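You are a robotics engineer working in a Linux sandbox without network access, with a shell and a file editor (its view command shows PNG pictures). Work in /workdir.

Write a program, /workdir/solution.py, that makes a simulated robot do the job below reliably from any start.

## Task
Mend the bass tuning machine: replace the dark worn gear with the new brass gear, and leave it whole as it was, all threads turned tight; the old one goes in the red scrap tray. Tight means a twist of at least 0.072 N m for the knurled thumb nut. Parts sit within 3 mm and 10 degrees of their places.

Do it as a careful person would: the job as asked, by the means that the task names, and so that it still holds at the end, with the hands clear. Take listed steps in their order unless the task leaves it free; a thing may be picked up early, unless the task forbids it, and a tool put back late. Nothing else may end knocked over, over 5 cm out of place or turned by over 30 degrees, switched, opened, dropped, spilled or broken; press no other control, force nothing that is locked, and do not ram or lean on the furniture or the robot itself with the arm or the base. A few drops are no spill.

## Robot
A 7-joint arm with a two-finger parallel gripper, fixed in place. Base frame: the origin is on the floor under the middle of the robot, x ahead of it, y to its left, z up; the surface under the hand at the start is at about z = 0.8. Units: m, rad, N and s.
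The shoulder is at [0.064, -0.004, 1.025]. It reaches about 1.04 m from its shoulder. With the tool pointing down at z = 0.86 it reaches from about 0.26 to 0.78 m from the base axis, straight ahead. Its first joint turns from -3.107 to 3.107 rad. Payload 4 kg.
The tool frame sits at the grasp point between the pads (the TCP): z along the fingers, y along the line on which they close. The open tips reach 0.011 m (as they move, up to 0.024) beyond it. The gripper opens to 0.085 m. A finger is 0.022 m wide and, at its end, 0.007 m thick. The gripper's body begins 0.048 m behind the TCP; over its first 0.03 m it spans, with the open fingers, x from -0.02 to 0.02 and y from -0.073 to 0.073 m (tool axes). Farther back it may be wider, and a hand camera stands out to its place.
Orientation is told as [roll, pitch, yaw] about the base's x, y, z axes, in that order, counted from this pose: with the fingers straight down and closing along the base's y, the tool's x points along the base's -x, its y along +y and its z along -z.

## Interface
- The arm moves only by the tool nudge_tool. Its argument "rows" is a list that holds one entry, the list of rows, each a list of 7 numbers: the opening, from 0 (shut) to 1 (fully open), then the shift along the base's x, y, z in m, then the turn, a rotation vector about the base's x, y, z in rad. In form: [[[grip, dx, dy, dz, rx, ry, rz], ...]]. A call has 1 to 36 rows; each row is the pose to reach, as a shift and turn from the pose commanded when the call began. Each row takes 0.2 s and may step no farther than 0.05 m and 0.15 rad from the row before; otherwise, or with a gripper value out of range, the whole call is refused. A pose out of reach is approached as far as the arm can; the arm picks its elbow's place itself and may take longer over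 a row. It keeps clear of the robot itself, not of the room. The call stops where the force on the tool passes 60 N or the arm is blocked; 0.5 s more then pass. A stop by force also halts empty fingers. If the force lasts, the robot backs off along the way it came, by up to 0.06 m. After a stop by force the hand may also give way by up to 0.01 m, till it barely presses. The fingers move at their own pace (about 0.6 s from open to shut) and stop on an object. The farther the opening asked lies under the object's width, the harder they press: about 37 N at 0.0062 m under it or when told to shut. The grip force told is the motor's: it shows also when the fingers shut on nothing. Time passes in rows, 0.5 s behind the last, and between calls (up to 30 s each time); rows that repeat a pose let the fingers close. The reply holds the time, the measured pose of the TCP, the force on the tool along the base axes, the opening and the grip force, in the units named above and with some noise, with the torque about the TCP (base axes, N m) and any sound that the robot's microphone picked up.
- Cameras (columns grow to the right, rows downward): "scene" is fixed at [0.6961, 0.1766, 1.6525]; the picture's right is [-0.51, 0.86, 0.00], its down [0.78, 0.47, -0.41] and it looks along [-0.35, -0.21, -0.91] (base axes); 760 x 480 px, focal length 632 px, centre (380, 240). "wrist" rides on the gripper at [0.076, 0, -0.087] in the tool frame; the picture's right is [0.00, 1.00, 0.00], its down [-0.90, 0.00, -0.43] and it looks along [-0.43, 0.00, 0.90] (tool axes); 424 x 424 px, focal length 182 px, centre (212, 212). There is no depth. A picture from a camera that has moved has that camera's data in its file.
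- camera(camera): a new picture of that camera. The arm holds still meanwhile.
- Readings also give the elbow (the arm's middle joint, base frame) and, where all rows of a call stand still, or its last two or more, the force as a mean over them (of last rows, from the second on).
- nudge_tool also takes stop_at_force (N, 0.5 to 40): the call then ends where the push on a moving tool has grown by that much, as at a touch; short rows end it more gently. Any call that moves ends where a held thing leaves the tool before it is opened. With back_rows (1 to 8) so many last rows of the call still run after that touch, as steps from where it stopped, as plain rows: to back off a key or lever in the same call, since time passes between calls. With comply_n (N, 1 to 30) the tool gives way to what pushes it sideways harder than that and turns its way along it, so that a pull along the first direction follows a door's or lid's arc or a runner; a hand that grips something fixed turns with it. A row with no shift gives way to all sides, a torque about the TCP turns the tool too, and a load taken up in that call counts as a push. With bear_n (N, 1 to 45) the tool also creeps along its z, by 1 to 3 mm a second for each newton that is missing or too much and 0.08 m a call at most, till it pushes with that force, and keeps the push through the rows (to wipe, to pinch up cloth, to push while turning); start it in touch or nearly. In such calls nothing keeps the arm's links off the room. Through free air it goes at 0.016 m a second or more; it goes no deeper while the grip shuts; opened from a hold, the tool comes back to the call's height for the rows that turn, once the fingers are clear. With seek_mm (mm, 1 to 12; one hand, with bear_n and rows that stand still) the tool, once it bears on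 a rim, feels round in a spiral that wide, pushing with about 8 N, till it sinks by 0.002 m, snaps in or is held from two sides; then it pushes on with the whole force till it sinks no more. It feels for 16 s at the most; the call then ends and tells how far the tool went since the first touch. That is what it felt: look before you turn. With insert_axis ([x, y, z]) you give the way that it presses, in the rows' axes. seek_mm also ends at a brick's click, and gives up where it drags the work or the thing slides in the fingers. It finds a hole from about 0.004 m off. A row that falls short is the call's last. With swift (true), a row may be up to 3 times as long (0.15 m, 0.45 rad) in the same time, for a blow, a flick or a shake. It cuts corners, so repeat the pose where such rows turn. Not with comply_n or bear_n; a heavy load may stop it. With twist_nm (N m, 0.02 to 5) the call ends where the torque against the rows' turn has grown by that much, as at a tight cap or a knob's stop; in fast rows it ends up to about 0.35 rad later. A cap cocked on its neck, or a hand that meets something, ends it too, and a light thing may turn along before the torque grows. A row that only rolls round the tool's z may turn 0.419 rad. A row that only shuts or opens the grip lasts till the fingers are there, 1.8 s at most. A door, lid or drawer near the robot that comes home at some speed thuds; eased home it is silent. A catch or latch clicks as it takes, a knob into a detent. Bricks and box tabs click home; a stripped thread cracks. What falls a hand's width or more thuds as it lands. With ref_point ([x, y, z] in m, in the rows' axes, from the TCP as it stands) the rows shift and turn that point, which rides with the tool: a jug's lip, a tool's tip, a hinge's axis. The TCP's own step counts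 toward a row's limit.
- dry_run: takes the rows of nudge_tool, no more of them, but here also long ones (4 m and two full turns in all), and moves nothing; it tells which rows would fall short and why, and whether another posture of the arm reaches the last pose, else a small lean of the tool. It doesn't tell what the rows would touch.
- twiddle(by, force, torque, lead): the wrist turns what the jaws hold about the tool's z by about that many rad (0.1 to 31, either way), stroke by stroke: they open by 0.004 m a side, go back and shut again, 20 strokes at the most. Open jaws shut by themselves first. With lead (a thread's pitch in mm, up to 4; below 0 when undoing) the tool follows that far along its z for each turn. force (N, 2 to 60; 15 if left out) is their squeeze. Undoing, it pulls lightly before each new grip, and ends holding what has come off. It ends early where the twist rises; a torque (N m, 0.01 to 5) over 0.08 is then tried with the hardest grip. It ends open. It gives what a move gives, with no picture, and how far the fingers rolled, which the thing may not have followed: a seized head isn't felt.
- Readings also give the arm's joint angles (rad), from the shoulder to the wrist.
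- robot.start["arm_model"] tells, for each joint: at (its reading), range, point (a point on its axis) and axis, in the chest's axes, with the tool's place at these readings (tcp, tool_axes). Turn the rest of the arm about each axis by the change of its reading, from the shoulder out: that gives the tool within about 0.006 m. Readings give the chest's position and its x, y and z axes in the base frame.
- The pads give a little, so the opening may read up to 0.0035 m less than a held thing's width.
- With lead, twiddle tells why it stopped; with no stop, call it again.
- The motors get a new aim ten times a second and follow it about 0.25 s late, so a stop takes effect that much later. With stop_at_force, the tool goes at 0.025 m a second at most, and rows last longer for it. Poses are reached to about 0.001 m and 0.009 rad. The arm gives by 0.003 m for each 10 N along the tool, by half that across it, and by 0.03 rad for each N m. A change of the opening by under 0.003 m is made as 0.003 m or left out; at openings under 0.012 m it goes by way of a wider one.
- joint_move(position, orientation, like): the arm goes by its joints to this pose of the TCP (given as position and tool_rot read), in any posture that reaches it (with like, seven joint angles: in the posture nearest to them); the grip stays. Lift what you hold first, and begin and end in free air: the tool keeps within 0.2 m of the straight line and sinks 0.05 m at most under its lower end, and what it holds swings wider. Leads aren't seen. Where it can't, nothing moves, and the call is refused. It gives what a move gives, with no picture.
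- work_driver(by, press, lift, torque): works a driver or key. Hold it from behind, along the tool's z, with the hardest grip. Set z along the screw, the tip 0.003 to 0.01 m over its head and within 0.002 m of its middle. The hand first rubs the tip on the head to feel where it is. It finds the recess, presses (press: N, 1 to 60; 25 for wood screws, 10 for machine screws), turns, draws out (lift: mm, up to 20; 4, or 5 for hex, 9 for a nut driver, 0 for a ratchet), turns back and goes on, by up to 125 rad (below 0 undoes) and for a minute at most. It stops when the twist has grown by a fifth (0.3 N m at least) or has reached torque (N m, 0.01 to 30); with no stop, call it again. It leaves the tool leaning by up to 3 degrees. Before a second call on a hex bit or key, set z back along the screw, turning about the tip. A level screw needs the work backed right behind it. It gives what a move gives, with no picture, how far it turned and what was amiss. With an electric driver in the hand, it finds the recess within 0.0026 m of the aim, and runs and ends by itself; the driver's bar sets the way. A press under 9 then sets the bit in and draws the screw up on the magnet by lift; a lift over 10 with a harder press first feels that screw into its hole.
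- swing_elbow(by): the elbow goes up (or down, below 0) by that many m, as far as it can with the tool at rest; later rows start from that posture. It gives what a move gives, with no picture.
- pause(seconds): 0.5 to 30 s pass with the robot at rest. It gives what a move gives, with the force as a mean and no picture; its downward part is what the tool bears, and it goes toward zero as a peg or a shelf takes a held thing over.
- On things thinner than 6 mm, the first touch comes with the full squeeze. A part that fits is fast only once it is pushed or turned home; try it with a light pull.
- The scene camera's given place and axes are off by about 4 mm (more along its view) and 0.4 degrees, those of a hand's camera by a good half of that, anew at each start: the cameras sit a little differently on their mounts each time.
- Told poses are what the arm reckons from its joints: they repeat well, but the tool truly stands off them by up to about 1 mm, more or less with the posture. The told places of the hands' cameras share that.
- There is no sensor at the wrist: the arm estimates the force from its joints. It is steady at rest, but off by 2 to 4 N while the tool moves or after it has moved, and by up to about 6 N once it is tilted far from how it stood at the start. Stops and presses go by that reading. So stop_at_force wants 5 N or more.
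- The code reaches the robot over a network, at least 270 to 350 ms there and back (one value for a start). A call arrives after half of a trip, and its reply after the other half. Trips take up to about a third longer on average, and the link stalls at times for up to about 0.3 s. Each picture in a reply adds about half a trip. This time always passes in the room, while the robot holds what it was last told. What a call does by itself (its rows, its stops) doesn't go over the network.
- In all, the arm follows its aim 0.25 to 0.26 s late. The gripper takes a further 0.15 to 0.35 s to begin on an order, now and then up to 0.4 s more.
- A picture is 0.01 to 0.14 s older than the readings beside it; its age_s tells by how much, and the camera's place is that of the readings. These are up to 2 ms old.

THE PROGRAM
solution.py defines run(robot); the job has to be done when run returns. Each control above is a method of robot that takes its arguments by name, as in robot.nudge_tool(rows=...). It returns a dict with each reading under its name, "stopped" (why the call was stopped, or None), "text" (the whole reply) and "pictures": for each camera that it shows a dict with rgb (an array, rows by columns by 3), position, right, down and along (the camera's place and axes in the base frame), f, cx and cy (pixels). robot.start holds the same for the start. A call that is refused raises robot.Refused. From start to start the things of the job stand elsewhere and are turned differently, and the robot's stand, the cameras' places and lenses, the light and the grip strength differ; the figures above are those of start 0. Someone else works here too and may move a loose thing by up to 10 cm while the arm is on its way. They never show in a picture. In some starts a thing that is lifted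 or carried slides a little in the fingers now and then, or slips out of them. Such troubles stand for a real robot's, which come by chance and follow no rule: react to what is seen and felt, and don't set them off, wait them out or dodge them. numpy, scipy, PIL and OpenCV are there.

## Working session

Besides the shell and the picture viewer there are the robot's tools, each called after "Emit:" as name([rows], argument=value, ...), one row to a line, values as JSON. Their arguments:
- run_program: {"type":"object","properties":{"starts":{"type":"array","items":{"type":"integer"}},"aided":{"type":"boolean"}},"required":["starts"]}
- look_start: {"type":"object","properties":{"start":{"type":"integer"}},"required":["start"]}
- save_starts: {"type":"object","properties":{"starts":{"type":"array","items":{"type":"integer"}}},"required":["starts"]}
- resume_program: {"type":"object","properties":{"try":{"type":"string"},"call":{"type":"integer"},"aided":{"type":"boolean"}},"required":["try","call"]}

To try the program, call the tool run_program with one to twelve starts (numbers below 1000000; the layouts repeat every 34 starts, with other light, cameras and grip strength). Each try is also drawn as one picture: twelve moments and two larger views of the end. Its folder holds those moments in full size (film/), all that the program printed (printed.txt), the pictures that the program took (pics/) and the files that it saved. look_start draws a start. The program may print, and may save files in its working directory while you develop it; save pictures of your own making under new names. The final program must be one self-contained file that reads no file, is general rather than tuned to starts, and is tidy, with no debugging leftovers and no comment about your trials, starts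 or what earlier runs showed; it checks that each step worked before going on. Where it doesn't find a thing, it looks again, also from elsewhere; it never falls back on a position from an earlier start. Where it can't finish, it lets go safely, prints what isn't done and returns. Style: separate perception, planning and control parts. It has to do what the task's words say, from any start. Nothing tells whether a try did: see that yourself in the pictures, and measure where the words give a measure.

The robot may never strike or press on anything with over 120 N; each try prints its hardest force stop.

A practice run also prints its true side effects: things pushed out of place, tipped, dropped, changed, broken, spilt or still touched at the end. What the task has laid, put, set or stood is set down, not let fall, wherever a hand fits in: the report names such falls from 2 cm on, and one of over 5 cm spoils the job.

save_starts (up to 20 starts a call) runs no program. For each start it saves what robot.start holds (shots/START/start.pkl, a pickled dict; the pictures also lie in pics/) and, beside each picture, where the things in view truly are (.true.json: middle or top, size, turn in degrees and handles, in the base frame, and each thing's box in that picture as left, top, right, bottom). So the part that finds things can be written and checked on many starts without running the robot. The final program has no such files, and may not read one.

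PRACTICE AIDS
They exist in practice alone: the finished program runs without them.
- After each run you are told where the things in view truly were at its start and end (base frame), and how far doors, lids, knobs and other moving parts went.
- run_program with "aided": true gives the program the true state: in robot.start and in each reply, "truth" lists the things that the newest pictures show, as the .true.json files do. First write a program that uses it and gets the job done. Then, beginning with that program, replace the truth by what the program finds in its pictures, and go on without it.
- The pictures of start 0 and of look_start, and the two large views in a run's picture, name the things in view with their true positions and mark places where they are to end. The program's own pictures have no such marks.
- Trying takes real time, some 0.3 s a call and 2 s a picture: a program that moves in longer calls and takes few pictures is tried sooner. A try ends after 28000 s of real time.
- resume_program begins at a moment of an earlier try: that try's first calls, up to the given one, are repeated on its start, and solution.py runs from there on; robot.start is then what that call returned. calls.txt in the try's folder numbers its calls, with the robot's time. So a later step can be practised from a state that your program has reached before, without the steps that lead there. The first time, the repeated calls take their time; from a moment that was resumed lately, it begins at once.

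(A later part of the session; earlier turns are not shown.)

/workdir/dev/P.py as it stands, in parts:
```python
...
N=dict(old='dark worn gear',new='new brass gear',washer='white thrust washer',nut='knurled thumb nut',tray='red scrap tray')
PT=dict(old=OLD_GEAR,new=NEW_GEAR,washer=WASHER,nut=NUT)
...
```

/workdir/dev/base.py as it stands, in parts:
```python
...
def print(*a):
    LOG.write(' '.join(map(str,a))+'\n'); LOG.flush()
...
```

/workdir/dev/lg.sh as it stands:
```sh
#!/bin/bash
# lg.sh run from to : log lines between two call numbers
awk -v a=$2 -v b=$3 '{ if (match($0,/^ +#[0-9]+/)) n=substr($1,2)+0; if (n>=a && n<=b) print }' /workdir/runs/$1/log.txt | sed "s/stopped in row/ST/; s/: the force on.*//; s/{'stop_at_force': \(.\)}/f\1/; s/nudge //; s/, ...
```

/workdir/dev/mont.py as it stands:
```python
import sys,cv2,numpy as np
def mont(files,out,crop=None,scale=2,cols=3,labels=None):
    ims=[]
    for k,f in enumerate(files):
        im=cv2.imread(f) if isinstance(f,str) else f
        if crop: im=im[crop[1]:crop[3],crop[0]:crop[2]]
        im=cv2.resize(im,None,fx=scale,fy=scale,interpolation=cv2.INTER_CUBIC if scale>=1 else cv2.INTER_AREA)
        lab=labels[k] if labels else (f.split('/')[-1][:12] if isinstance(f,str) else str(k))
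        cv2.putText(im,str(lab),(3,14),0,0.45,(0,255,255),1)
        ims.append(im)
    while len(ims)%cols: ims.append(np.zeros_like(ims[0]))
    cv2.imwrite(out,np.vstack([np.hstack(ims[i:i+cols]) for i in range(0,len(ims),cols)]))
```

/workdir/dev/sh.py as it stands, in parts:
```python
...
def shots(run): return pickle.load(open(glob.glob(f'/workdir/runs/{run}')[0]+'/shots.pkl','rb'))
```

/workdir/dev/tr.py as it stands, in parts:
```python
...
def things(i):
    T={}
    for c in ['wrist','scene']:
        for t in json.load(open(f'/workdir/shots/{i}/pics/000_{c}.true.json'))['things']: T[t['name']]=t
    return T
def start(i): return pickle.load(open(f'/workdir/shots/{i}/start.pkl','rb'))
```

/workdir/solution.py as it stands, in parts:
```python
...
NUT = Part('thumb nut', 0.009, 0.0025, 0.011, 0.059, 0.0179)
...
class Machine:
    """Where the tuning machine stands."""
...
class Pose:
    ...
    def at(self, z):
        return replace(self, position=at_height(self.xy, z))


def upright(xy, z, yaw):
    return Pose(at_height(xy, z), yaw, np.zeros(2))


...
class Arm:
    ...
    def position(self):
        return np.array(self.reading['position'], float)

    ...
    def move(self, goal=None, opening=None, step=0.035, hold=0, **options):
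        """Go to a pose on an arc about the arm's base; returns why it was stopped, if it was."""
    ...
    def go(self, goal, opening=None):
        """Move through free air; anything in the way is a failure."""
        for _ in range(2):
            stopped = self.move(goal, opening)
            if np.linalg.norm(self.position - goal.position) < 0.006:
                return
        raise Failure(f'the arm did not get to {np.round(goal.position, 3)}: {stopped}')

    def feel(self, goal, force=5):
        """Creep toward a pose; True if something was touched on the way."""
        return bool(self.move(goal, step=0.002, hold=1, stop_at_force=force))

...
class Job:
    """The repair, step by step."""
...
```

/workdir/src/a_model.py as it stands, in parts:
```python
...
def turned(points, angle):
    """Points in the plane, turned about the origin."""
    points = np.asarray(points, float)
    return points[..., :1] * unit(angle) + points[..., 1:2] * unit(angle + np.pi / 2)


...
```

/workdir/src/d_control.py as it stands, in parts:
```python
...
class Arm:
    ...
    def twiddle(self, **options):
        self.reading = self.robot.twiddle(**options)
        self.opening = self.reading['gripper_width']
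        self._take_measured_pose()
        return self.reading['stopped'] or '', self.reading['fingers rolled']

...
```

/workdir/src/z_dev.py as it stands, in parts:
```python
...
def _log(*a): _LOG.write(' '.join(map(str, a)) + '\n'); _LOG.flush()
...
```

```bash
cd /workdir; cat dev/sm.py dev/P.py dev/sh.py dev/show.py; ls runs | tail -30
```

```text
"""one-line summaries of runs"""
import sys,glob,re,os
for r in sorted(sum([glob.glob(f'/workdir/runs/{p}*') for p in sys.argv[1:]],[]),key=lambda r:(r[14:17],int(r.split('start')[1]))):
    if not os.path.exists(r+'/log.txt'): continue
    L=open(r+'/log.txt').read().split('\n'); ev=[]; step=''; n=''
    for l in L:
        m=re.match(r'\s+#(\d+)',l)
        if m: n=m.group(1)
        if l.startswith('> '): step=l[2:].replace('take_off','off').replace('thumb ','').replace(' gear','').replace(' []','')
        if 'left the tool' in l: ev.append(f'SLIP#{n}{step}')
        elif l.startswith('!!') and 'Dropped' not in l: ev.append(l[:90])
        elif l.startswith('>') and 'after_drop' in l: ev.append(f'drop#{n}')
        if 'seek_mm' in l: ev.append(f'seek#{n}{step[4:]}')
        if '= seen_in_hand' in l:
            x=[float(a) for a in re.findall(r'-?\d+\.\d*(?:e-?\d+)?',l)]; ev.append('ih(%.1f,%.1f%s)'%(x[0]*1e3,x[1]*1e3,',%.0f°'%(x[2]*57.3) if x[2] else ''))
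        if '= slide_on False' in l: ev.append(f'NOSLIDE#{n}')
        if 'lies_in_tray False' in l: ev.append(f'NOTRAY#{n}')
        if 'Traceback' in l: ev.append('TRACEBACK')
        if re.search(r'thud|crack|click',l): ev.append(f'sound#{n}')
    t='\n'.join(L)
    fs=[round(float(x)*1e3,1) for x in re.findall(r'= feel_stack (\S+)',t)]
    print(r[14:],'picks',t.count('= plan_grasp'),'trays',t.count('= plan_scrap'),'feel',*fs,'|',*ev)
import sys
exec(''.join(open('/workdir/src/'+f).read() for f in('a_model.py','b_perception.py','c_planning.py','d_control.py')))
np.set_printoptions(precision=3,suppress=True,linewidth=200)
N=dict(old='dark worn gear',new='new brass gear',washer='white thrust washer',nut='knurled thumb nut',tray='red scrap tray')
PT=dict(old=OLD_GEAR,new=NEW_GEAR,washer=WASHER,nut=NUT)
def draw(view,rgb,pts,col=None):
    im=rgb[...,::-1].copy() if rgb is not None else None
    for p,uv in zip(pts,view.project(pts)):
        h=p[2]-0.8; c=col or ((255,0,0) if h<0.019 else (0,255,0) if h<0.03 else (0,255,255) if h<0.04 else (255,0,255))
        if 0<=uv[0]<im.shape[1] and 0<=uv[1]<im.shape[0]: im[int(uv[1]),int(uv[0])]=c
    return im
import pickle,glob
def shots(run): return pickle.load(open(glob.glob(f'/workdir/runs/{run}')[0]+'/shots.pkl','rb'))
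import sys,pickle,glob,numpy as np
from mont import mont
S=pickle.load(open(glob.glob(f'/workdir/runs/{sys.argv[1]}')[0]+'/shots.pkl','rb'))
ids=[int(a) for a in sys.argv[2].split(',')] if ',' in sys.argv[2] else list(range(*map(int,sys.argv[2].split(':'))))
ids=[i for i in ids if i<len(S)]
import cv2
def im(s):
    a=s['pic']['rgb'][...,::-1].copy()
    return a[:300] if s['cam']=='wrist' else cv2.resize(a,(424,300),interpolation=cv2.INTER_AREA)
mont([im(S[i]) for i in ids],'/workdir/view/a.png',scale=float(sys.argv[3]) if len(sys.argv)>3 else 1,cols=min(4,len(ids)),labels=[f"{i} #{S[i]['n']} {S[i]['tag']}" for i in ids])
003_start0
004_start0
005_start0
006_start0
007_start3
008_start0
009_start0
010_start18
011_start1
011_start10
011_start18
011_start26
011_start4
011_start7
012_start0
012_start1
013_start0
013_start1
013_start10
014_start10
014_start11
014_start14
014_start2
014_start3
014_start32
014_start5
014_start6
014_start8
014_start9
```

```bash
cd /workdir/dev; cat > t8.py <<'E'
from P import *
from sh import shots
import glob,re,os
for r in sorted(glob.glob('/workdir/runs/01[34]_*')):
    S=shots(os.path.basename(r)); L=open(r+'/log.txt').read().split('\n')
    W={}
    for l in L:
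        m=re.match(r'\s+#(\d+).* w (\S+) (\S+)',l)
        if m: W[int(m.group(1))]=(m.group(2),m.group(3))
    for s in S:
        if s['cam']!='wrist': continue
        for a in PT:
            t=s['truth'].get(N[a])
            if t and np.linalg.norm(np.array(t['centre'])[:2]-s['pos'][:2])<0.01 and s['pos'][2]-t['centre'][2]<0.028 and s['tag'] in('seen_in_hand',):
                d=np.array(t['centre'])-s['pos']; o=turned(d[:2],-s['rot'][2])
                print(r[14:],s['n'],a,'xy',np.round(o*1e3,1),'under',round(1e3*(-d[2]+PT[a].height/2),1),'tilt',t['tilt'],W.get(s['n']-1))
E
python t8.py
```

```text
013_start0 101 new xy [0.5 1. ] under 24.1 tilt 0 ('0.0275', '36.8')
013_start0 123 washer xy [-0.1 -0.7] under 23.6 tilt 0 ('0.0184', '37.1')
013_start0 146 nut xy [ 0.6 -0.3] under 25.1 tilt 1 ('0.0179', '37.1')
013_start1 107 new xy [1.1 0.8] under 24.3 tilt 1 ('0.0276', '35.1')
013_start1 142 washer xy [2.  0.3] under 25.2 tilt 0 ('0.018', '34.8')
013_start1 163 nut xy [1.2 0.4] under 24.9 tilt 0 ('0.0168', '35.1')
014_start10 120 new xy [1.1 0.4] under 24.0 tilt 0 ('0.0277', '26.5')
014_start10 142 washer xy [ 1.7 -0.6] under 25.1 tilt 0 ('0.0176', '26.8')
014_start10 173 nut xy [ 1.3 -0.1] under 24.9 tilt 1 ('0.0169', '26.4')
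014_start11 88 new xy [-0.3 -0.4] under 24.3 tilt 0 ('0.0276', '40.5')
014_start11 110 washer xy [ 0.1 -0.6] under 23.7 tilt 0 ('0.0185', '40.8')
014_start11 131 nut xy [1.3 0.1] under 23.9 tilt 0 ('0.0177', '41.3')
014_start14 103 new xy [0.9 0.3] under 23.8 tilt 0 ('0.0276', '32.2')
014_start14 128 washer xy [-0.1 -0.4] under 25.5 tilt 0 ('0.0189', '31.5')
014_start14 149 nut xy [-0.1  0. ] under 23.8 tilt 0 ('0.0168', '32.0')
014_start2 90 new xy [ 0.3 -0.6] under 23.5 tilt 0 ('0.0275', '31.8')
014_start2 125 washer xy [ 1.3 -0.5] under 24.2 tilt 0 ('0.0184', '32.1')
014_start2 148 nut xy [ 0.3 -0.3] under 25.3 tilt 0 ('0.0181', '31.4')
014_start3 88 new xy [0.1 0.1] under 25.0 tilt 0 ('0.0275', '32.6')
014_start3 110 washer xy [0.7 0.1] under 23.6 tilt 0 ('0.0187', '33.2')
014_start3 133 nut xy [1.7 0.1] under 24.3 tilt 1 ('0.0177', '32.5')
014_start32 90 new xy [ 0.2 -0. ] under 23.8 tilt 0 ('0.0276', '30.6')
014_start32 125 washer xy [-0.6 -0.7] under 24.4 tilt 0 ('0.0189', '30.6')
014_start32 146 nut xy [-0.3  0.1] under 24.6 tilt 1 ('0.0175', '31.2')
014_start5 90 new xy [-0.5  0.8] under 24.4 tilt 0 ('0.0276', '29.6')
014_start5 112 washer xy [0.  1.1] under 24.4 tilt 0 ('0.0187', '29.8')
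014_start5 133 nut xy [ 0.2 -0.2] under 24.1 tilt 2 ('0.0177', '29.9')
014_start6 107 new xy [ 0.9 -0.4] under 23.3 tilt 0 ('0.0276', '23.8')
014_start6 132 washer xy [0.5 0.6] under 24.4 tilt 0 ('0.0189', '23.9')
014_start6 153 nut xy [ 0.7 -0.5] under 24.6 tilt 0 ('0.0177', '24.4')
014_start8 164 new xy [0.2 0.4] under 23.8 tilt 0 ('0.0278', '25.5')
014_start8 186 washer xy [-1.1  0.4] under 23.4 tilt 1 ('0.0189', '25.8')
014_start8 207 nut xy [-0.3 -0.2] under 24.2 tilt 0 ('0.0166', '25.6')
014_start9 88 new xy [-0.9  0.4] under 24.7 tilt 0 ('0.0275', '33.0')
014_start9 110 washer xy [-0.5  0.8] under 24.0 tilt 0 ('0.0189', '32.9')
014_start9 131 nut xy [0.1 0.1] under 23.2 tilt 2 ('0.0166', '33.1')
```

```bash
cd /workdir; dev/lg.sh 014_start2 125 133 220; dev/lg.sh 014_start3 110 117 220; for s in 2 3 5 6 8 10 11 14 32; do grep -B3 -A6 '>> tighten_nut' runs/014_start$s/log.txt | grep -E 'f?stop_at|twidd' | cut -c1-40,75-260 | sed 's/stopped in row.*//'; done
```

```text
    #125 SHOT22 wrist old[0.522,-0.425,0.808]/-135/0 new[0.378,-0.491,0.849]/-45/0 washer[0.349,-0.462,0.884]/-120/0 nut[0.364,-0.365,0.805]/-141/0 tray[0.554,-0.437,0.81]/-171/0
  = spot_rings [S([ 0.3476 -0.4623  0.886 ] 0 0.71)]
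  = measure_ring S([ 0.3486 -0.4616  0.886 ] 0 0.71)
  = seen_in_hand [[ 0.0013 -0.0002] 0.0000]
    #126  t 444.9 [0.3793,-0.4926,0.9033] [0.002,0.003,2.363] F [-1.0,0.6,-0.5] w 0.0184 31.1   
    #127 f6 t 447.7 [0.3793,-0.4925,0.8903] [0.002,0.003,2.363] F [-0.5,1.4,1.1] w 0.0184 31.8  ST 10
    #128 {'bear_n': 8,'seek_mm': 3} t 456.8 [0.3783,-0.4918,0.8779] [0.0,0.028,2.367] F [0.9,-1.0,0.5] w 0.0175 31.6  ST 2: it sank and bears again,or is held from two sides;  
    #129 f6 t 458.5 [0.3785,-0.4917,0.8779] [0.0,0.028,2.367] F [1.2,-1.2,0.4] w 0.0175 31.9  ST 4
  = slide_on True
    #130  t 460.5 [0.3785,-0.4917,0.8779] [0.0,0.028,2.367] F [1.0,-1.0,-0.4] w 0.0289 0.0   
>> feel_stack []
    #131  t 462.6 [0.3779,-0.4917,0.9058] [0.0,0.028,2.367] F [-0.5,1.0,-2.4] w 0.0289 0.0   
    #132  t 463.6 [0.3781,-0.4917,0.9056] [0.0,0.0,2.358] F [-1.0,-0.1,-2.0] w 0.0289 0.1   
    #133  t 465.7 [0.3782,-0.4916,0.9053] [0.0,0.0,2.358] F [-0.9,-0.1,-2.0] w 0.0116 0.0   
    #110 SHOT18 wrist old[0.568,0.21,0.808]/-90/0 new[0.565,-0.08,0.849]/-1/0 washer[0.525,-0.08,0.884]/-89/0 nut[0.456,-0.08,0.805]/88/0 tray[0.568,0.211,0.81]/-94/0
  = spot_rings [S([ 0.5227 -0.0809  0.8854] 0 0.72)]
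  = measure_ring S([ 0.5241 -0.0796  0.8854] 0 0.72)
  = seen_in_hand [[ 0.0016 -0.0002] 0.0000]
    #111  t 403.8 [0.5674,-0.0794,0.9038] [0.002,0.0,3.136] F [0.2,-0.1,1.2] w 0.0187 32.7   
    #112 f6 t 406.6 [0.5667,-0.0798,0.8904] [0.002,0.0,3.136] F [-0.2,0.8,2.6] w 0.0187 32.7  ST 9
    #113 {'bear_n': 8,'seek_mm': 3} t 410.6 [0.5661,-0.0793,0.8774] [0.002,0.002,3.136] F [0.0,0.6,1.2] w 0.0187 32.7  ST 2: it sank and bears again,or is held from two sides;  
    #114 f6 t 412.1 [0.5662,-0.0793,0.8774] [0.002,0.002,3.136] F [0.3,1.3,1.4] w 0.0187 33.0  ST 4
  = slide_on True
    #115  t 414.1 [0.5662,-0.0793,0.8774] [0.002,0.002,3.136] F [0.4,1.2,0.8] w 0.0296 0.1   
>> feel_stack []
    #116  t 416.1 [0.5662,-0.0794,0.9056] [0.002,0.002,3.136] F [-0.2,-0.6,-0.4] w 0.0296 0.0   
    #117  t 417.1 [0.5661,-0.0794,0.9052] [0.002,0.002,3.136] F [-0.1,-0.6,-0.4] w 0.0296 0.1   
    #150 nudge {'stop_at_force': 6} t 4902, -0.003, 2.354] F [-0.2, 1.2, -3.6] w 0.0181 31.9  
    #151 twidd {'by': 25.0, 'lead': 0.8,0.8 [0.3786, -0.4917, 0.8892] [-0.003, -0.012, -1.145] F [-0.4, 0.0, 0.1] w 0.0275 0.0 16.057  
    #153 twidd {'by': 25.0, 'lead': 0.8,2.5 [0.378, -0.4911, 0.8838] [0.007, 0.007, -1.15] F [-0.1, -0.5, 0.5] w 0.0265 0.0 15.708  
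    #155 twidd {'by': 25.0, 'lead': 0.8,8.8 [0.378, -0.4917, 0.8861] [0.002, -0.005, 1.496] F [-1.0, -0.5, -1.2] w 0.0259 0.1 9.861 the twist at the wrist rose to the torque asked for 
    #135 nudge {'stop_at_force': 6} t 4402, 0.003, 3.136] F [-0.5, -0.3, 2.0] w 0.0177 32.8  
    #136 twidd {'by': 25.0, 'lead': 0.8,1.6 [0.5653, -0.08, 0.8852] [-0.007, -0.007, -0.527] F [0.0, 0.5, 1.1] w 0.0265 0.0 16.232  
    #138 twidd {'by': 25.0, 'lead': 0.8,3.6 [0.5654, -0.0801, 0.8845] [0.0, -0.014, -0.532] F [0.2, 0.0, 1.1] w 0.0255 0.0 15.708  
    #140 twidd {'by': 25.0, 'lead': 0.8,6.9 [0.5649, -0.0796, 0.8858] [0.0, -0.012, 2.101] F [0.3, 0.1, 0.7] w 0.0258 0.1 6.737 the twist at the wrist rose to the torque asked for 
    #135 nudge {'stop_at_force': 6} t 4602, 0.0, 3.14] F [-0.7, 0.6, -0.9] w 0.0172 30.2  
    #136 twidd {'by': 25.0, 'lead': 0.8,4.1 [0.7151, -0.1298, 0.8852] [0.002, 0.004, -0.003] F [0.6, -0.4, 0.3] w 0.0265 0.0 15.725  
    #138 twidd {'by': 25.0, 'lead': 0.8,6.1 [0.715, -0.1296, 0.8849] [-0.007, 0.003, -0.014] F [0.1, 1.1, -0.2] w 0.026 0.2 15.708  
    #140 twidd {'by': 25.0, 'lead': 0.8,9.6 [0.7148, -0.1294, 0.8862] [0.002, -0.005, 2.18] F [-0.3, -1.5, -0.5] w 0.026 0.1 7.662 the twist at the wrist rose to the torque asked for 
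    #155 nudge {'stop_at_force': 6} t 50, 0.0, -3.14] F [1.1, -0.8, 0.9] w 0.0177 24.3  
    #156 twidd {'by': 25.0, 'lead': 0.8,5.1 [0.6652, -0.0799, 0.8866] [-0.01, 0.002, -0.18] F [0.4, -0.3, 0.3] w 0.0276 0.1 15.882  
    #158 twidd {'by': 25.0, 'lead': 0.8,6.5 [0.6644, -0.0801, 0.8847] [-0.004, -0.016, -0.185] F [0.1, 0.5, -0.7] w 0.0267 0.1 15.708  
    #160 twidd {'by': 25.0, 'lead': 0.8,8.7 [0.6645, -0.08, 0.886] [-0.005, -0.002, 2.194] F [0.0, 0.3, -0.4] w 0.0264 0.0 6.842 the twist at the wrist rose to the torque asked for 
    #209 nudge {'stop_at_force': 6} t 592, 0.005, 3.138] F [3.1, 2.3, 2.0] w 0.0166 25.6  
    #210 twidd {'by': 25.0, 'lead': 0.8,8.0 [0.6653, -0.08, 0.8866] [-0.008, -0.002, -0.178] F [-0.1, 0.5, -2.7] w 0.0259 0.0 15.882  
    #212 twidd {'by': 25.0, 'lead': 0.8,0.0 [0.6648, -0.0801, 0.8836] [-0.002, 0.005, -0.18] F [1.1, 1.5, 1.0] w 0.0255 0.1 15.708  
    #214 twidd {'by': 25.0, 'lead': 0.8,0.8 [0.6646, -0.0803, 0.8864] [-0.004, 0.002, 1.368] F [-0.2, 2.1, -1.2] w 0.0259 0.1 5.411 the twist at the wrist rose to the torque asked for 
    #175 nudge {'stop_at_force': 6} t 55002, 0.003, 3.142] F [0.1, 0.5, 2.4] w 0.0169 26.9  
    #176 twidd {'by': 25.0, 'lead': 0.8,3.6 [0.715, -0.1298, 0.8857] [-0.011, 0.003, 0.511] F [-0.3, 2.0, 0.8] w 0.0256 0.1 15.184  
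    #178 twidd {'by': 25.0, 'lead': 0.8,5.4 [0.7148, -0.13, 0.8833] [-0.003, -0.018, 0.508] F [0.2, 0.5, 0.3] w 0.0256 0.0 15.708  
    #180 twidd {'by': 25.0, 'lead': 0.8,8.9 [0.7151, -0.13, 0.8865] [0.0, -0.003, 2.424] F [-0.3, 1.6, 0.0] w 0.0259 0.1 7.295 the twist at the wrist rose to the torque asked for 
    #133 nudge {'stop_at_force': 6} t 46 0.0, -2.356] F [-0.2, 1.3, 1.2] w 0.0177 40.6  
    #134 twidd {'by': 25.0, 'lead': 0.8,2.2 [0.5617, 0.3781, 0.8892] [0.003, -0.002, 0.78] F [0.5, 2.3, 0.2] w 0.0268 0.0 15.708  
    #136 twidd {'by': 25.0, 'lead': 0.8,3.9 [0.5622, 0.3783, 0.8861] [0.005, -0.009, 0.774] F [0.3, 1.1, -0.3] w 0.0255 0.1 15.708  
    #138 twidd {'by': 25.0, 'lead': 0.8,9.9 [0.5622, 0.3783, 0.8852] [-0.003, -0.005, -3.122] F [0.1, 1.9, -0.9] w 0.0255 0.1 10.804 the twist at the wrist rose to the torque asked for 
    #151 nudge {'stop_at_force': 6} t 470.0, 3.14] F [-1.0, -0.5, 0.2] w 0.0168 31.9  
    #152 twidd {'by': 25.0, 'lead': 0.8,2.1 [0.6148, 0.0692, 0.8854] [-0.005, -0.009, -0.007] F [-0.7, -3.2, 2.0] w 0.0255 0.1 15.708  
    #154 twidd {'by': 25.0, 'lead': 0.8,3.7 [0.6153, 0.0692, 0.8836] [-0.007, -0.01, -0.021] F [-1.3, -2.3, -0.6] w 0.0255 0.1 15.708  
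    #156 twidd {'by': 25.0, 'lead': 0.8,6.4 [0.615, 0.069, 0.8853] [-0.007, -0.007, 2.571] F [-1.3, -3.8, 1.2] w 0.0261 0.0 7.802 the twist at the wrist rose to the torque asked for 
    #148 nudge {'stop_at_force': 6} t 48.002, 3.138] F [-0.1, 0.6, 0.0] w 0.0175 31.0  
    #149 twidd {'by': 25.0, 'lead': 0.8,5.7 [0.6651, -0.1297, 0.8865] [-0.007, 0.0, -0.176] F [-1.4, 2.2, 1.9] w 0.0269 0.0 15.882  
    #151 twidd {'by': 25.0, 'lead': 0.8,7.6 [0.6646, -0.1298, 0.8849] [-0.005, 0.004, -0.183] F [-0.1, 0.8, 2.4] w 0.0259 0.0 15.708  
    #153 twidd {'by': 25.0, 'lead': 0.8,9.7 [0.6654, -0.1302, 0.8858] [0.002, -0.004, 2.442] F [0.7, -0.6, 0.8] w 0.0259 0.0 7.191 the twist at the wrist rose to the torque asked for 
```

```bash
cd /workdir; for s in 2 3 5 6 8 9 10 11 14 32; do grep -B3 '>> tighten_nut' runs/014_start$s/log.txt | grep -E 'f?stop_at' | cut -c1-100; grep -E 'measure_machine' runs/014_start$s/log.txt | tail -1 | cut -c1-80; done; sed -n '128,136p' runs/014_start9/calls.txt | cut -c1-200; python - <<'E'
import pickle
s=pickle.load(open('/workdir/shots/9/start.pkl','rb'))
for j in s['arm_model']['joints']: print(j)
E
```

```text
    #150 nudge {'stop_at_force': 6} t 498.6 [0.3786, -0.4919, 0.8883] [0.002, -0.003, 2.354] F [-0.2
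  = measure_machine [M([ 0.3781 -0.4916] 315.1 0.8005) [ 0.0009  0.0007  0.0023 
    #135 nudge {'stop_at_force': 6} t 449.7 [0.5662, -0.0797, 0.8881] [0.002, 0.003, 3.136] F [-0.5,
  = measure_machine [M([ 0.5654 -0.0798] -0.2 0.8003) [-0.0012  0.0007 -0.0021 -
    #135 nudge {'stop_at_force': 6} t 465.6 [0.7156, -0.1295, 0.8878] [0.002, 0.0, 3.14] F [-0.7, 0.
  = measure_machine [M([ 0.715  -0.1296] 0.1 0.8005) [ 0.0005 -0.0006 -0.0026 -0
    #155 nudge {'stop_at_force': 6} t 503.5 [0.6651, -0.0803, 0.8881] [0.0, 0.0, -3.14] F [1.1, -0.8
  = measure_machine [M([ 0.6647 -0.0805] 0.2 0.8002) [0.001  0.     0.0027 0.000
    #209 nudge {'stop_at_force': 6} t 596.6 [0.6647, -0.08, 0.8881] [-0.002, 0.005, 3.138] F [3.1, 2
  = measure_machine [M([ 0.6643 -0.0799] 0.0 0.8002) [-0.002   0.0004 -0.0026 -0
    #133 nudge {'stop_at_force': 6} t 463.6 [0.6671, 0.0196, 0.8899] [0.004, 0.001, -3.138] F [-0.4,
  = measure_machine [M([0.6645 0.0197] 0.2 0.8006) [-0.0001  0.0018  0.0017 -0.0
    #175 nudge {'stop_at_force': 6} t 552.5 [0.7163, -0.1303, 0.8878] [-0.002, 0.003, 3.142] F [0.1,
  = measure_machine [M([ 0.7154 -0.1303] 0.1 0.8004) [ 0.0014 -0.0021  0.0027 -0
    #133 nudge {'stop_at_force': 6} t 460.4 [0.5631, 0.3791, 0.8903] [0.0, 0.0, -2.356] F [-0.2, 1.3
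  = measure_machine [M([0.562 0.378] 45.2 0.8002) [-0.0009  0.001  -0.0013 -0.00
    #151 nudge {'stop_at_force': 6} t 470.6 [0.6149, 0.0689, 0.888] [0.0, 0.0, 3.14] F [-1.0, -0.5, 
  = measure_machine [M([0.6145 0.0687] 0.1 0.7997) [ 0.001   0.0006  0.0005 -0.0
    #148 nudge {'stop_at_force': 6} t 484.0 [0.665, -0.13, 0.8884] [0.0, 0.002, 3.138] F [-0.1, 0.6,
  = measure_machine [M([ 0.6651 -0.1302] -0.0 0.8003) [-0.0009 -0.0005  0.0009  
128 456.5 s nudge_tool
129 457.7 s nudge_tool
130 459.1 s nudge_tool
131 459.4 s camera
132 460.8 s nudge_tool
133 463.6 s nudge_tool
134 485.1 s twiddle
135 486.6 s nudge_tool
136 557.6 s twiddleTraceback (most recent call last):
  File "<stdin>", line 3, in <module>
KeyError: 'joints'
```

```bash
cd /workdir; cat > dev/exp.sh <<'E'
#!/bin/bash
# exp.sh file : solution = src + experiment tail + harness
cd /workdir/src; cat a_*.py b_*.py c_*.py d_*.py $1 z_dev.py > ../solution.py; python -c "compile(open('../solution.py').read(),'s','exec')"
E
chmod +x dev/exp.sh; cat > dev/e1.py <<'E'

def run(robot):
    job = Job(robot); arm = job.arm
    job.machine = m = Machine(np.array([0.6645, 0.0197]), 0.003, 0.8006)
    arm.opening = 0.0; arm.held = NUT
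    def say(tag): print(tag, np.round(arm.position*1000,1), arm.reading['tool_rot'], arm.reading['wrist_force'], arm.reading['moment'], arm.reading['gripper_width'], (arm.reading['stopped'] or '')[:150])
    for off in (0.0024, 0.0016, 0.0008, 0.0):
        print('--- off', off)
        xy = m.post + [off, 0]
        yaw = job.work_yaw + 1.2
        arm.go(upright(xy, 0.897, yaw))
        arm.feel(upright(xy, 0.883, yaw), 6); say('down')
        z = arm.position[2]
        arm.move(upright(xy, z - 0.0012, yaw)); say('press')
        arm.move(upright(xy, z - 0.0015, yaw - 2.4)); say('turned')
        arm.feel(arm.aim.at(z + 0.004), 7); say('pull')
        if arm.position[2] < z + 0.002:
            arm.move(upright(xy, z + 0.0005, yaw + 1.9)); say('back')
            arm.feel(arm.aim.at(z + 0.006), 7); say('pull2')
            if arm.position[2] < z + 0.003: break
        arm.go(arm.aim.at(0.9))
    robot.camera(camera='wrist')
E
dev/exp.sh ../dev/e1.py
```

```text
(no output)
```

Emit:
resume_program(try="014_start9", call=132, aided=true)

```text
start 9: the program ran to its end; ended at 535 s after 31 calls; force stops 0; side effects: gr nut is still touched; picture: runs/015_start9/film.png
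truly, at the start (base frame, m): new brass gear middle [0.636, -0.105, 0.805], turned -130.0 degrees; white thrust washer middle [0.665, 0.02, 0.856], turned -90.0 degrees; knurled thumb nut middle [0.665, 0.02, 0.864], turned -90.0 degrees; dark worn gear middle [0.665, 0.02, 0.848], turned -90.0 degrees; scrap top [0.714, 0.163, 0.804], turned -59.0 degrees; nine volt battery middle [0.748, -0.2, 0.808], turned -180.0 degrees; white index card middle [0.73, -0.34, 0.8], turned -90.0 degrees
truly, at the end (base frame, m): new brass gear middle [0.665, 0.02, 0.849], turned -180.0 degrees; white thrust washer middle [0.665, 0.02, 0.856], turned -100.0 degrees; knurled thumb nut middle [0.664, 0.019, 0.881], turned 179.0 degrees; dark worn gear middle [0.703, 0.174, 0.808], turned -90.0 degrees; scrap top [0.714, 0.163, 0.804], turned -59.0 degrees; third tuning peg middle [0.748, 0.117, 0.833], turned to -0.0 degrees (shut 0.0, open 360.0); third string post middle [0.779, 0.117, 0.857], turned to -0.0 degrees (shut 0.0, open 360.0); black test probe middle [0.795, -0.02, 0.806], turned -90.0 degrees; second tuning peg middle [0.748, 0.151, 0.833], turned to -0.0 degrees (shut 0.0, open 360.0); red scrap tray middle [0.714, 0.163, 0.81], turned -59.0 degrees; second string post middle [0.779, 0.151, 0.857], turned to -0.0 degrees (shut 0.0, open 360.0); sixth string post middle [0.821, 0.117, 0.857], turned to 0.0 degrees (shut 0.0, open 360.0); first tuning peg middle [0.748, 0.185, 0.833], turned to -0.0 degrees (shut 0.0, open 360.0); red test probe middle [0.795, -0.1, 0.806], turned -90.0 degrees; first string post middle [0.779, 0.185, 0.857], turned to -0.0 degrees (shut 0.0, open 360.0); fifth string post middle [0.821, 0.151, 0.857], turned to 0.0 degrees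 (shut 0.0, open 360.0)
truly, parts that move: third tuning peg turns from 0 (shut) to 360 (open) degrees: -0 at the start, -0 to -0 on the way, -0 at the end; second tuning peg turns from 0 (shut) to 360 (open) degrees: -0 at the start, -0 to -0 on the way, -0 at the end; first tuning peg turns from 0 (shut) to 360 (open) degrees: -0 at the start, -0 to -0 on the way, -0 at the end; sixth tuning peg turns from 0 (shut) to 360 (open) degrees: 0 at the start, 0 to 0 on the way, 0 at the end; fifth tuning peg turns from 0 (shut) to 360 (open) degrees: 0 at the start, 0 to 0 on the way, 0 at the end; fourth tuning peg turns from 0 (shut) to 360 (open) degrees: 0 at the start, 0 to 0 on the way, 0 at the end; third string post turns from 0 (shut) to 360 (open) degrees: -0 at the start, -0 to -0 on the way, -0 at the end; second string post turns from 0 (shut) to 360 (open) degrees: -0 at the start, -0 to -0 on the way, -0 at the end
ch as was asked; the commanded pose now lies on the row's line, as far along as the tool got
press [667.8  20.  890.6] [-0.002, -0.004, -1.941] [0.6, 0.3, 1.8] [-0.02, -0.08, 0.05] 0.0166 
turned [666.7  19.  889.8] [0.0, 0.003, 1.944] [-1.1, -0.4, 3.1] [-0.11, -0.05, -0.03] 0.0166 
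pull [666.6  19.4 893.7] [-0.002, 0.002, 1.944] [0.7, 0.6, -0.4] [-0.23, 0.07, -0.09] 0.0166 
--- off 0.0016
down [666.1  20.6 889.4] [-0.002, 0.0, -1.943] [0.4, 0.6, 1.4] [0.01, 0.09, 0.12] 0.0166 stopped in row 6: the force on the tool changed by as much as was asked; the commanded pose now lies on the row's line, as far along as the tool got
press [666.1  20.3 889.4] [-0.004, 0.002, -1.932] [-0.9, 2.4, 2.8] [-0.06, 0.09, 0.11] 0.0166 
turned [665.5  19.3 887.1] [0.002, -0.002, 1.95] [-1.6, 2.2, 1.1] [0.01, -0.08, 0.0] 0.0163 
pull [665.5  19.3 887.1] [0.002, -0.002, 1.953] [-0.8, 1.5, -1.4] [0.01, 0.01, 0.02] 0.0163 stopped in row 4: the force on the tool changed by as much as was asked; the commanded pose now lies on the row's line, as far along as the tool got
back [665.9  19.5 890.1] [0.005, 0.004, -0.042] [-1.5, 1.4, 1.2] [0.02, 0.1, -0.01] 0.0163 
pull2 [666.6  19.4 895.2] [0.003, 0.002, -0.044] [0.6, 0.3, -0.6] [-0.06, -0.07, -0.02] 0.0163 
--- off 0.0008
down [665.2  20.8 887.5] [0.002, 0.002, -1.941] [1.4, 2.0, 1.1] [-0.22, -0.08, 0.06] 0.0163 stopped in row 7: the force on the tool changed by as much as was asked; the commanded pose now lies on the row's line, as far along as the tool got
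press [665.2  20.8 887.5] [0.002, 0.002, -1.939] [0.9, 4.2, 2.5] [-0.18, -0.05, 0.07] 0.0163 
turned [665.3  19.2 886.8] [-0.005, -0.005, 1.951] [-0.9, 2.6, 2.4] [-0.08, 0.1, 0.1] 0.0163 
pull [665.3  19.2 886.8] [-0.003, -0.005, 1.95] [1.9, 2.7, -5.1] [-0.07, 0.03, 0.11] 0.0163 
back [665.5  19.1 890. ] [0.005, -0.005, -0.037] [-0.3, 3.3, 2.9] [0.06, 0.14, 0.03] 0.0163 
pull2 [665.8  18.  893. ] [0.002, -0.005, -0.04] [0.3, 0.7, -0.2] [-0.14, 0.03, 0.02] 0.0163 
--- off 0.0
down [665.1  19.9 889.4] [0.0, -0.002, -1.934] [1.2, 2.2, 1.0] [-0.03, -0.07, 0.13] 0.0163 stopped in row 7: the force on the tool changed by as much as was asked; the commanded pose now lies on the row's line, as far along as the tool got
press [664.9  19.7 889.5] [0.002, 0.002, -1.942] [1.1, 2.9, 2.3] [-0.04, -0.07, 0.11] 0.0163 
turned [664.5  18.8 889.5] [-0.005, 0.001, 1.936] [1.8, 1.2, 2.3] [0.05, -0.06, 0.05] 0.0163 
pull [664.   18.4 891.5] [0.0, 0.002, 1.939] [0.7, -0.3, 0.0] [0.0, 0.0, -0.05] 0.0163
```

```bash
cd /workdir; cut -c1-170 runs/015_start9/printed.txt | head -8; python dev/show.py 014_start9 19,20,21 2.5 
```

```text
--- off 0.0024
down [667.6  20.  890.6] [-0.002, -0.004, -1.941] [0.4, 0.2, 0.4] [-0.01, -0.09, 0.05] 0.0166 stopped in row 9: the force on the tool changed by as much as was asked; the
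press [667.8  20.  890.6] [-0.002, -0.004, -1.941] [0.6, 0.3, 1.8] [-0.02, -0.08, 0.05] 0.0166 
turned [666.7  19.  889.8] [0.0, 0.003, 1.944] [-1.1, -0.4, 3.1] [-0.11, -0.05, -0.03] 0.0166 
pull [666.6  19.4 893.7] [-0.002, 0.002, 1.944] [0.7, 0.6, -0.4] [-0.23, 0.07, -0.09] 0.0166 
--- off 0.0016
down [666.1  20.6 889.4] [-0.002, 0.0, -1.943] [0.4, 0.6, 1.4] [0.01, 0.09, 0.12] 0.0166 stopped in row 6: the force on the tool changed by as much as was asked; the comm
press [666.1  20.3 889.4] [-0.004, 0.002, -1.932] [-0.9, 2.4, 2.8] [-0.06, 0.09, 0.11] 0.0166 
```

View /workdir/view/a.png

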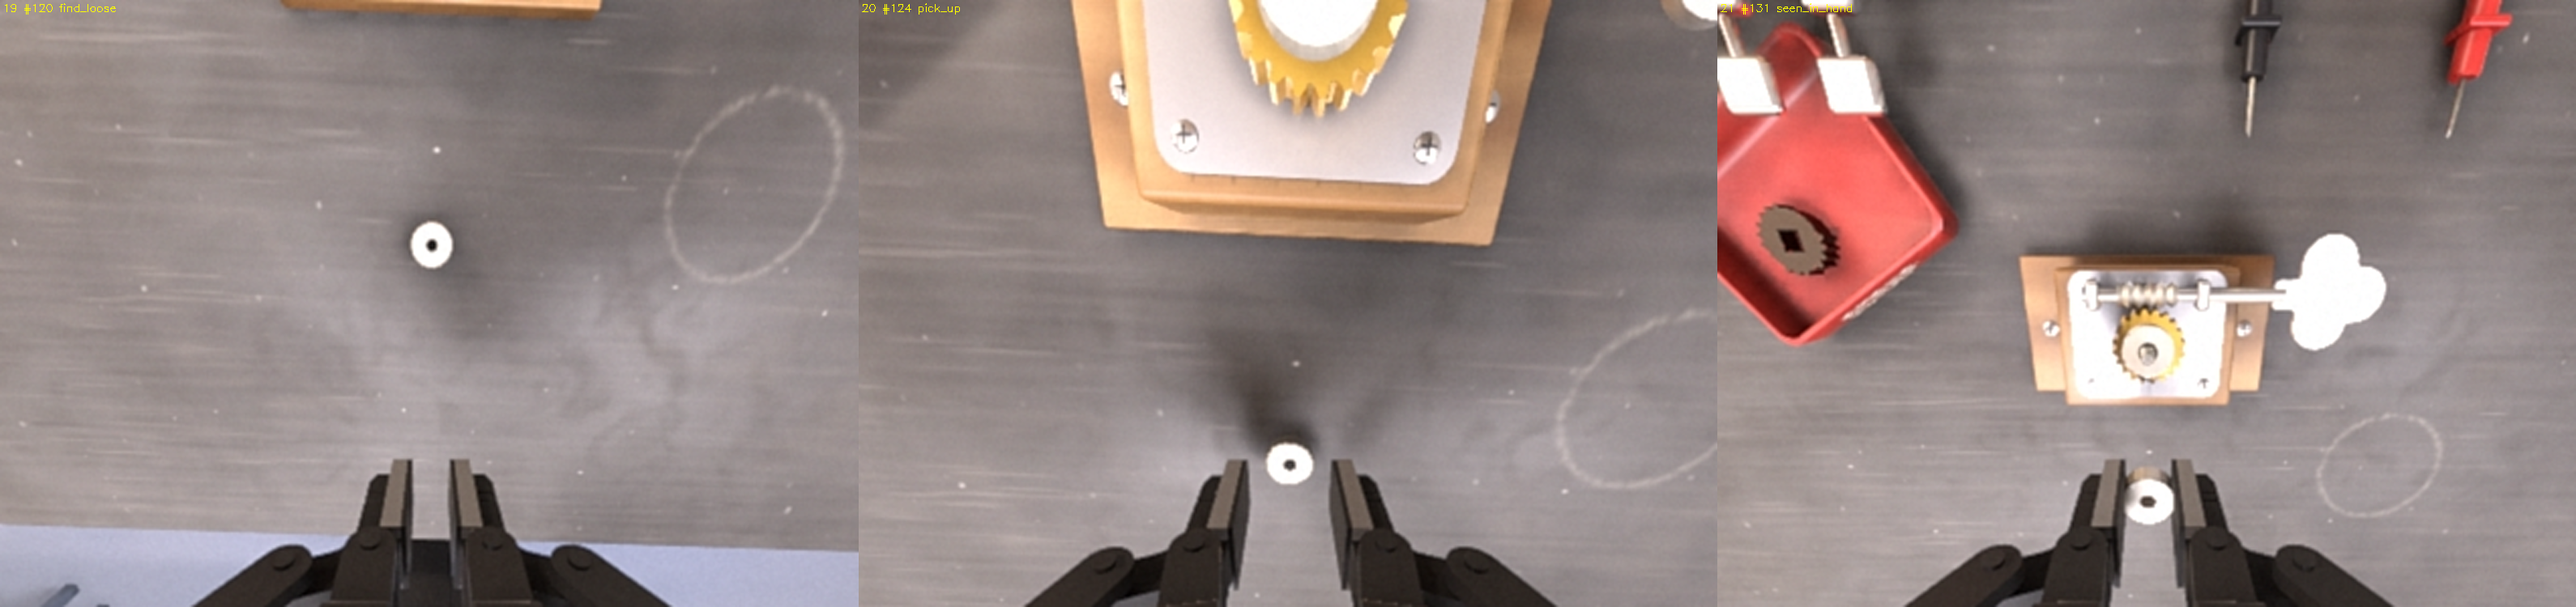

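```bash
cd /workdir/dev; cat tr.py; python - <<'E'
from tr import *
import numpy as np, collections
D=collections.defaultdict(list)
for i in range(34):
    T=things(i)
    T=T if isinstance(T,dict) else {t['name']:t for t in T}
    p=np.array(T['knurled thumb nut']['centre'][:2])
    for n,t in T.items():
        if 'peg' in n or 'post' in n or 'centre' not in t: continue
        c=np.array(t['centre']); D[n].append((c[2]+t['size'][2]/2,np.linalg.norm(c[:2]-p),np.linalg.norm(c[:2]-[.06,0]),t['size']))
for n,v in D.items(): print(n,len(v),'top %.3f'%max(a[0] for a in v),'dpost %.2f-%.2f'%(min(a[1] for a in v),max(a[1] for a in v)),'r %.2f-%.2f'%(min(a[2] for a in v),max(a[2] for a in v)),v[0][3])
E
```

```text
import json,pickle,numpy as np
def things(i):
    T={}
    for c in ['wrist','scene']:
        for t in json.load(open(f'/workdir/shots/{i}/pics/000_{c}.true.json'))['things']: T[t['name']]=t
    return T
def start(i): return pickle.load(open(f'/workdir/shots/{i}/start.pkl','rb'))
new brass gear 34 top 0.809 dpost 0.08-0.27 r 0.38-0.80 [0.028, 0.028, 0.009]
white thrust washer 19 top 0.859 dpost 0.00-0.00 r 0.51-0.68 [0.019, 0.019, 0.006]
knurled thumb nut 34 top 0.869 dpost 0.00-0.00 r 0.51-0.68 [0.018, 0.018, 0.011]
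dark worn gear 34 top 0.852 dpost 0.00-0.00 r 0.51-0.68 [0.028, 0.028, 0.009]
red scrap tray 13 top 0.820 dpost 0.14-0.27 r 0.42-0.66 [0.1, 0.075, 0.02]
black test probe 8 top 0.861 dpost 0.14-0.14 r 0.64-0.74 [0.014, 0.014, 0.11]
red test probe 6 top 0.861 dpost 0.18-0.18 r 0.65-0.76 [0.014, 0.014, 0.11]
nine volt battery 8 top 0.817 dpost 0.24-0.24 r 0.64-0.75 [0.048, 0.026, 0.017]
cork-faced neck rest 7 top 0.836 dpost 0.31-0.31 r 0.72-0.80 [0.06, 0.09, 0.036]
white index card 5 top 0.800 dpost 0.37-0.37 r 0.69-0.75 [0.127, 0.076, 0.0]
cream spare pickup 3 top 0.815 dpost 0.29-0.29 r 0.73-0.75 [0.084, 0.021, 0.015]
maple finish sample 2 top 0.812 dpost 0.51-0.51 r 0.84-0.84 [0.12, 0.16, 0.012]
```

View /workdir/start0/pics/000_scene.png

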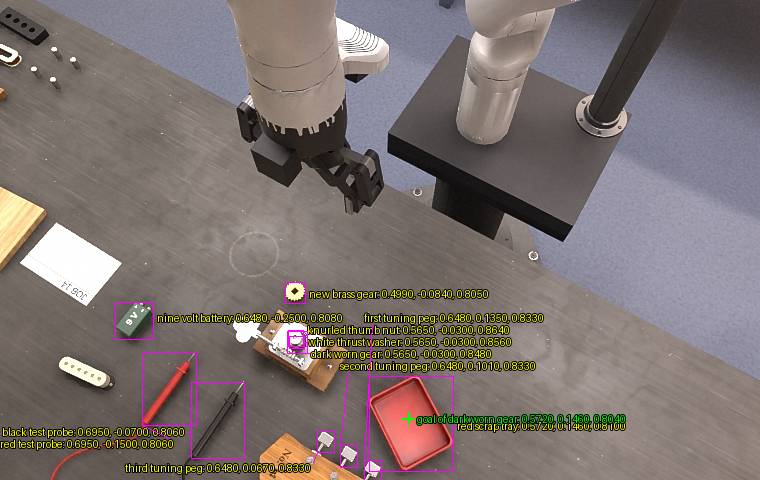

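```bash
cd /workdir; cat > dev/e1.py <<'E'

def run(robot):
    job = Job(robot); arm = job.arm
    job.machine = m = Machine(np.array([0.6645, 0.0197]), 0.003, 0.8006)
    arm.opening = 0.0; arm.held = NUT
    def say(tag): _log('SAY', tag, np.round(arm.position*1000,1), arm.reading['tool_rot'], arm.reading['wrist_force'], arm.reading['gripper_width'], (arm.reading['stopped'] or '')[16:(170 if tag=='seek' else 30)])
    for off in ((0.0024,0), (0.0,0), (-0.0015,0.001), (0.001,-0.002), (0,0)):
        _log('SAY --- off', off)
        xy = m.post + off
        yaw = job.work_yaw + 1.2
        arm.go(upright(xy, 0.897, yaw))
        arm.feel(upright(xy, 0.883, yaw), 6); say('down')
        arm.move(hold=1, bear_n=6, seek_mm=3); say('seek')
        z = arm.position[2]
        arm.move(replace(arm.aim, yaw=arm.aim.yaw - 2.4), bear_n=5); say('turned')
        z = arm.position[2]
        arm.feel(arm.aim.at(z + 0.006), 7); say('pull')
        if arm.position[2] < z + 0.002:
            arm.move(upright(arm.aim.xy, z + 0.0005, arm.aim.yaw + 3.0)); say('back')
            arm.feel(arm.aim.at(z + 0.008), 7); say('pull2')
            if arm.position[2] < z + 0.003: break
        arm.go(arm.aim.at(0.9))
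    robot.camera(camera='wrist')
E
dev/exp.sh ../dev/e1.py
```

```text
(no output)
```

Emit:
resume_program(try="014_start9", call=132)

```text
start 9: the program ran to its end; ended at 598 s after 46 calls; force stops 0; side effects: gr nut is still touched; picture: runs/016_start9/film.png
truly, at the start (base frame, m): new brass gear middle [0.636, -0.105, 0.805], turned -130.0 degrees; white thrust washer middle [0.665, 0.02, 0.856], turned -90.0 degrees; knurled thumb nut middle [0.665, 0.02, 0.864], turned -90.0 degrees; dark worn gear middle [0.665, 0.02, 0.848], turned -90.0 degrees; scrap top [0.714, 0.163, 0.804], turned -59.0 degrees; nine volt battery middle [0.748, -0.2, 0.808], turned -180.0 degrees; white index card middle [0.73, -0.34, 0.8], turned -90.0 degrees
truly, at the end (base frame, m): new brass gear middle [0.665, 0.02, 0.849], turned -180.0 degrees; white thrust washer middle [0.665, 0.02, 0.856], turned -100.0 degrees; knurled thumb nut middle [0.666, 0.019, 0.883], turned -9.0 degrees; dark worn gear middle [0.703, 0.174, 0.808], turned -90.0 degrees; scrap top [0.714, 0.163, 0.804], turned -59.0 degrees; third tuning peg middle [0.748, 0.117, 0.833], turned to -0.0 degrees (shut 0.0, open 360.0); third string post middle [0.779, 0.117, 0.857], turned to -0.0 degrees (shut 0.0, open 360.0); second tuning peg middle [0.748, 0.151, 0.833], turned to -0.0 degrees (shut 0.0, open 360.0); black test probe middle [0.795, -0.02, 0.806], turned -90.0 degrees; red scrap tray middle [0.714, 0.163, 0.81], turned -59.0 degrees; first tuning peg middle [0.748, 0.185, 0.833], turned to -0.0 degrees (shut 0.0, open 360.0); sixth tuning peg middle [0.852, 0.117, 0.833], turned to 0.0 degrees (shut 0.0, open 360.0); fifth tuning peg middle [0.852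, 0.151, 0.833], turned to 0.0 degrees (shut 0.0, open 360.0); nine volt battery middle [0.748, -0.2, 0.808], turned -180.0 degrees; fourth tuning peg middle [0.852, 0.185, 0.833], turned to 0.0 degrees (shut 0.0, open 360.0); black test lead middle [0.941, 0.007, 0.812]
truly, parts that move: third tuning peg turns from 0 (shut) to 360 (open) degrees: -0 at the start, -0 to -0 on the way, -0 at the end; second tuning peg turns from 0 (shut) to 360 (open) degrees: -0 at the start, -0 to -0 on the way, -0 at the end; first tuning peg turns from 0 (shut) to 360 (open) degrees: -0 at the start, -0 to -0 on the way, -0 at the end; sixth tuning peg turns from 0 (shut) to 360 (open) degrees: 0 at the start, 0 to 0 on the way, 0 at the end; fifth tuning peg turns from 0 (shut) to 360 (open) degrees: 0 at the start, 0 to 0 on the way, 0 at the end; fourth tuning peg turns from 0 (shut) to 360 (open) degrees: 0 at the start, 0 to 0 on the way, 0 at the end; third string post turns from 0 (shut) to 360 (open) degrees: -0 at the start, -0 to -0 on the way, -0 at the end
```

```bash
cd /workdir; grep -E 'SAY|Error' runs/016_start9/log.txt | cut -c5-250
```

```text
--- off (0.0024, 0)
down [667.4  19.9 890.6] [-0.004, -0.004, -1.943] [0.2, 0.3, -0.5] 0.0166 : the force on
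seek [665.1  20.8 886.8] [0.009, -0.003, -1.939] [1.4, -0.1, 1.1] 0.0163 : it sank and bears again, or is held from two sides; the commanded pose is now the measured one
turned [665.   19.6 886.5] [-0.009, 0.007, 1.939] [0.4, -1.2, 3.6] 0.0163 
pull [665.   19.6 886.5] [-0.007, 0.007, 1.939] [2.6, -1.8, -2.4] 0.0163 
back [664.5  20.5 886.9] [0.002, 0.0, -1.339] [0.1, 1.3, 0.3] 0.0163 
pull2 [664.8  20.2 894.5] [0.004, 0.0, -1.34] [0.0, 0.9, -0.6] 0.0163 
--- off (0.0, 0)
down [665.1  20.7 886.6] [0.005, 0.0, -1.93] [0.7, 0.8, 0.6] 0.0163 : the force on
seek [665.2  20.9 886.3] [0.004, -0.007, -1.934] [0.7, 0.5, 1.0] 0.0163 : it sank and bears again, or is held from two sides; the commanded pose is now the measured one
turned [665.1  19.7 886.4] [0.003, 0.007, 1.945] [-2.2, -0.7, 5.0] 0.0163 
pull [665.2  19.7 886.4] [0.003, 0.007, 1.946] [0.0, -1.8, -4.8] 0.0163 
back [665.2  20.6 886.8] [-0.004, -0.002, -1.336] [0.2, -0.8, -0.6] 0.0163 
pull2 [665.5  20.4 894.4] [-0.004, 0.0, -1.337] [-0.4, -0.3, -1.0] 0.0163 
--- off (-0.0015, 0.001)
down [664.7  20.6 886.9] [0.005, 0.0, -1.93] [2.0, 0.2, -1.4] 0.0163 : the force on
seek [665.4  21.  886.5] [0.002, -0.003, -1.932] [0.1, 0.7, 0.5] 0.0163 : it sank and bears again, or is held from two sides; the commanded pose is now the measured one
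turned [665.6  19.4 886.2] [0.002, 0.002, 1.946] [-3.3, -1.4, 4.3] 0.0163 
pull [665.6  19.4 886.2] [0.002, 0.002, 1.948] [-0.9, -2.0, -2.9] 0.0163 
back [665.3  21.  887. ] [-0.002, -0.002, -1.328] [-2.7, -1.0, -0.1] 0.0163 
pull2 [665.9  20.8 893.5] [0.0, -0.002, -1.33] [0.9, -0.1, 0.4] 0.0163 
--- off (0.001, -0.002)
down [665.9  17.8 890.1] [-0.006, -0.002, -1.93] [0.4, -0.8, 0.5] 0.0163 : the force on
seek [665.1  20.6 886.5] [0.007, 0.005, -1.93] [0.2, 0.8, -0.1] 0.0163 : it sank and bears again, or is held from two sides; the commanded pose is now the measured one
turned [665.1  19.6 886. ] [-0.01, 0.004, 1.951] [0.6, -1.4, 4.2] 0.0163 
pull [665.1  19.6 886.1] [-0.007, 0.002, 1.953] [3.8, -2.2, -3.7] 0.0163 
back [664.8  20.3 886.8] [0.0, -0.004, -1.333] [-0.1, 0.2, -0.1] 0.0163 
pull2 [665.1  20.2 894.2] [0.002, -0.004, -1.333] [-1.1, -0.1, -1.0] 0.0163 
--- off (0, 0)
down [665.2  20.7 886.2] [-0.001, -0.003, -1.934] [0.3, 0.6, 0.6] 0.0163 : the force on
seek [665.3  20.9 885.9] [-0.004, -0.012, -1.939] [0.8, 0.1, 0.3] 0.0163 : it sank and bears again, or is held from two sides; the commanded pose is now the measured one
turned [665.4  19.8 885.7] [0.012, 0.009, 1.945] [-1.5, -0.5, 4.1] 0.0163 
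pull [665.3  19.8 885.7] [0.011, 0.007, 1.948] [-0.8, -0.9, -0.9] 0.0163 : the force on
back [665.   20.2 885.9] [-0.003, 0.002, -1.337] [0.3, 1.5, -0.2] 0.0163 
pull2 [665.7  20.2 893.9] [-0.003, 0.0, -1.339] [0.5, -0.9, -1.2] 0.0163 
```

```bash
cd /workdir; cat > dev/e1.py <<'E'

def run(robot):
    job = Job(robot); arm = job.arm
    job.machine = m = Machine(np.array([0.6647, -0.0805]), 0.003, 0.8002)
    def nut():
        r = robot.camera(camera='wrist'); t = [t for t in r['truth'] if 'nut' in t['name']]
        return (t[0]['centre'], t[0]['yaw']) if t else None
    for tq in (0.05, 0.075, 0.12, 0.17, 0.17, 0.17, 0.25):
        s, rolled = arm.twiddle(by=25.0 if tq == 0.05 else 3.0, lead=0.8, force=20, torque=tq)
        _log('SAY', tq, s, rolled, nut(), arm.reading['moment'], arm.reading.get('sound'))
        if tq == 0.17: _log('SAY', arm.reading['text'][:400].replace('\n', ' | '))
        arm.move(upright(m.post, 0.8862, arm.aim.yaw))
E
dev/exp.sh ../dev/e1.py
```

```text
(no output)
```

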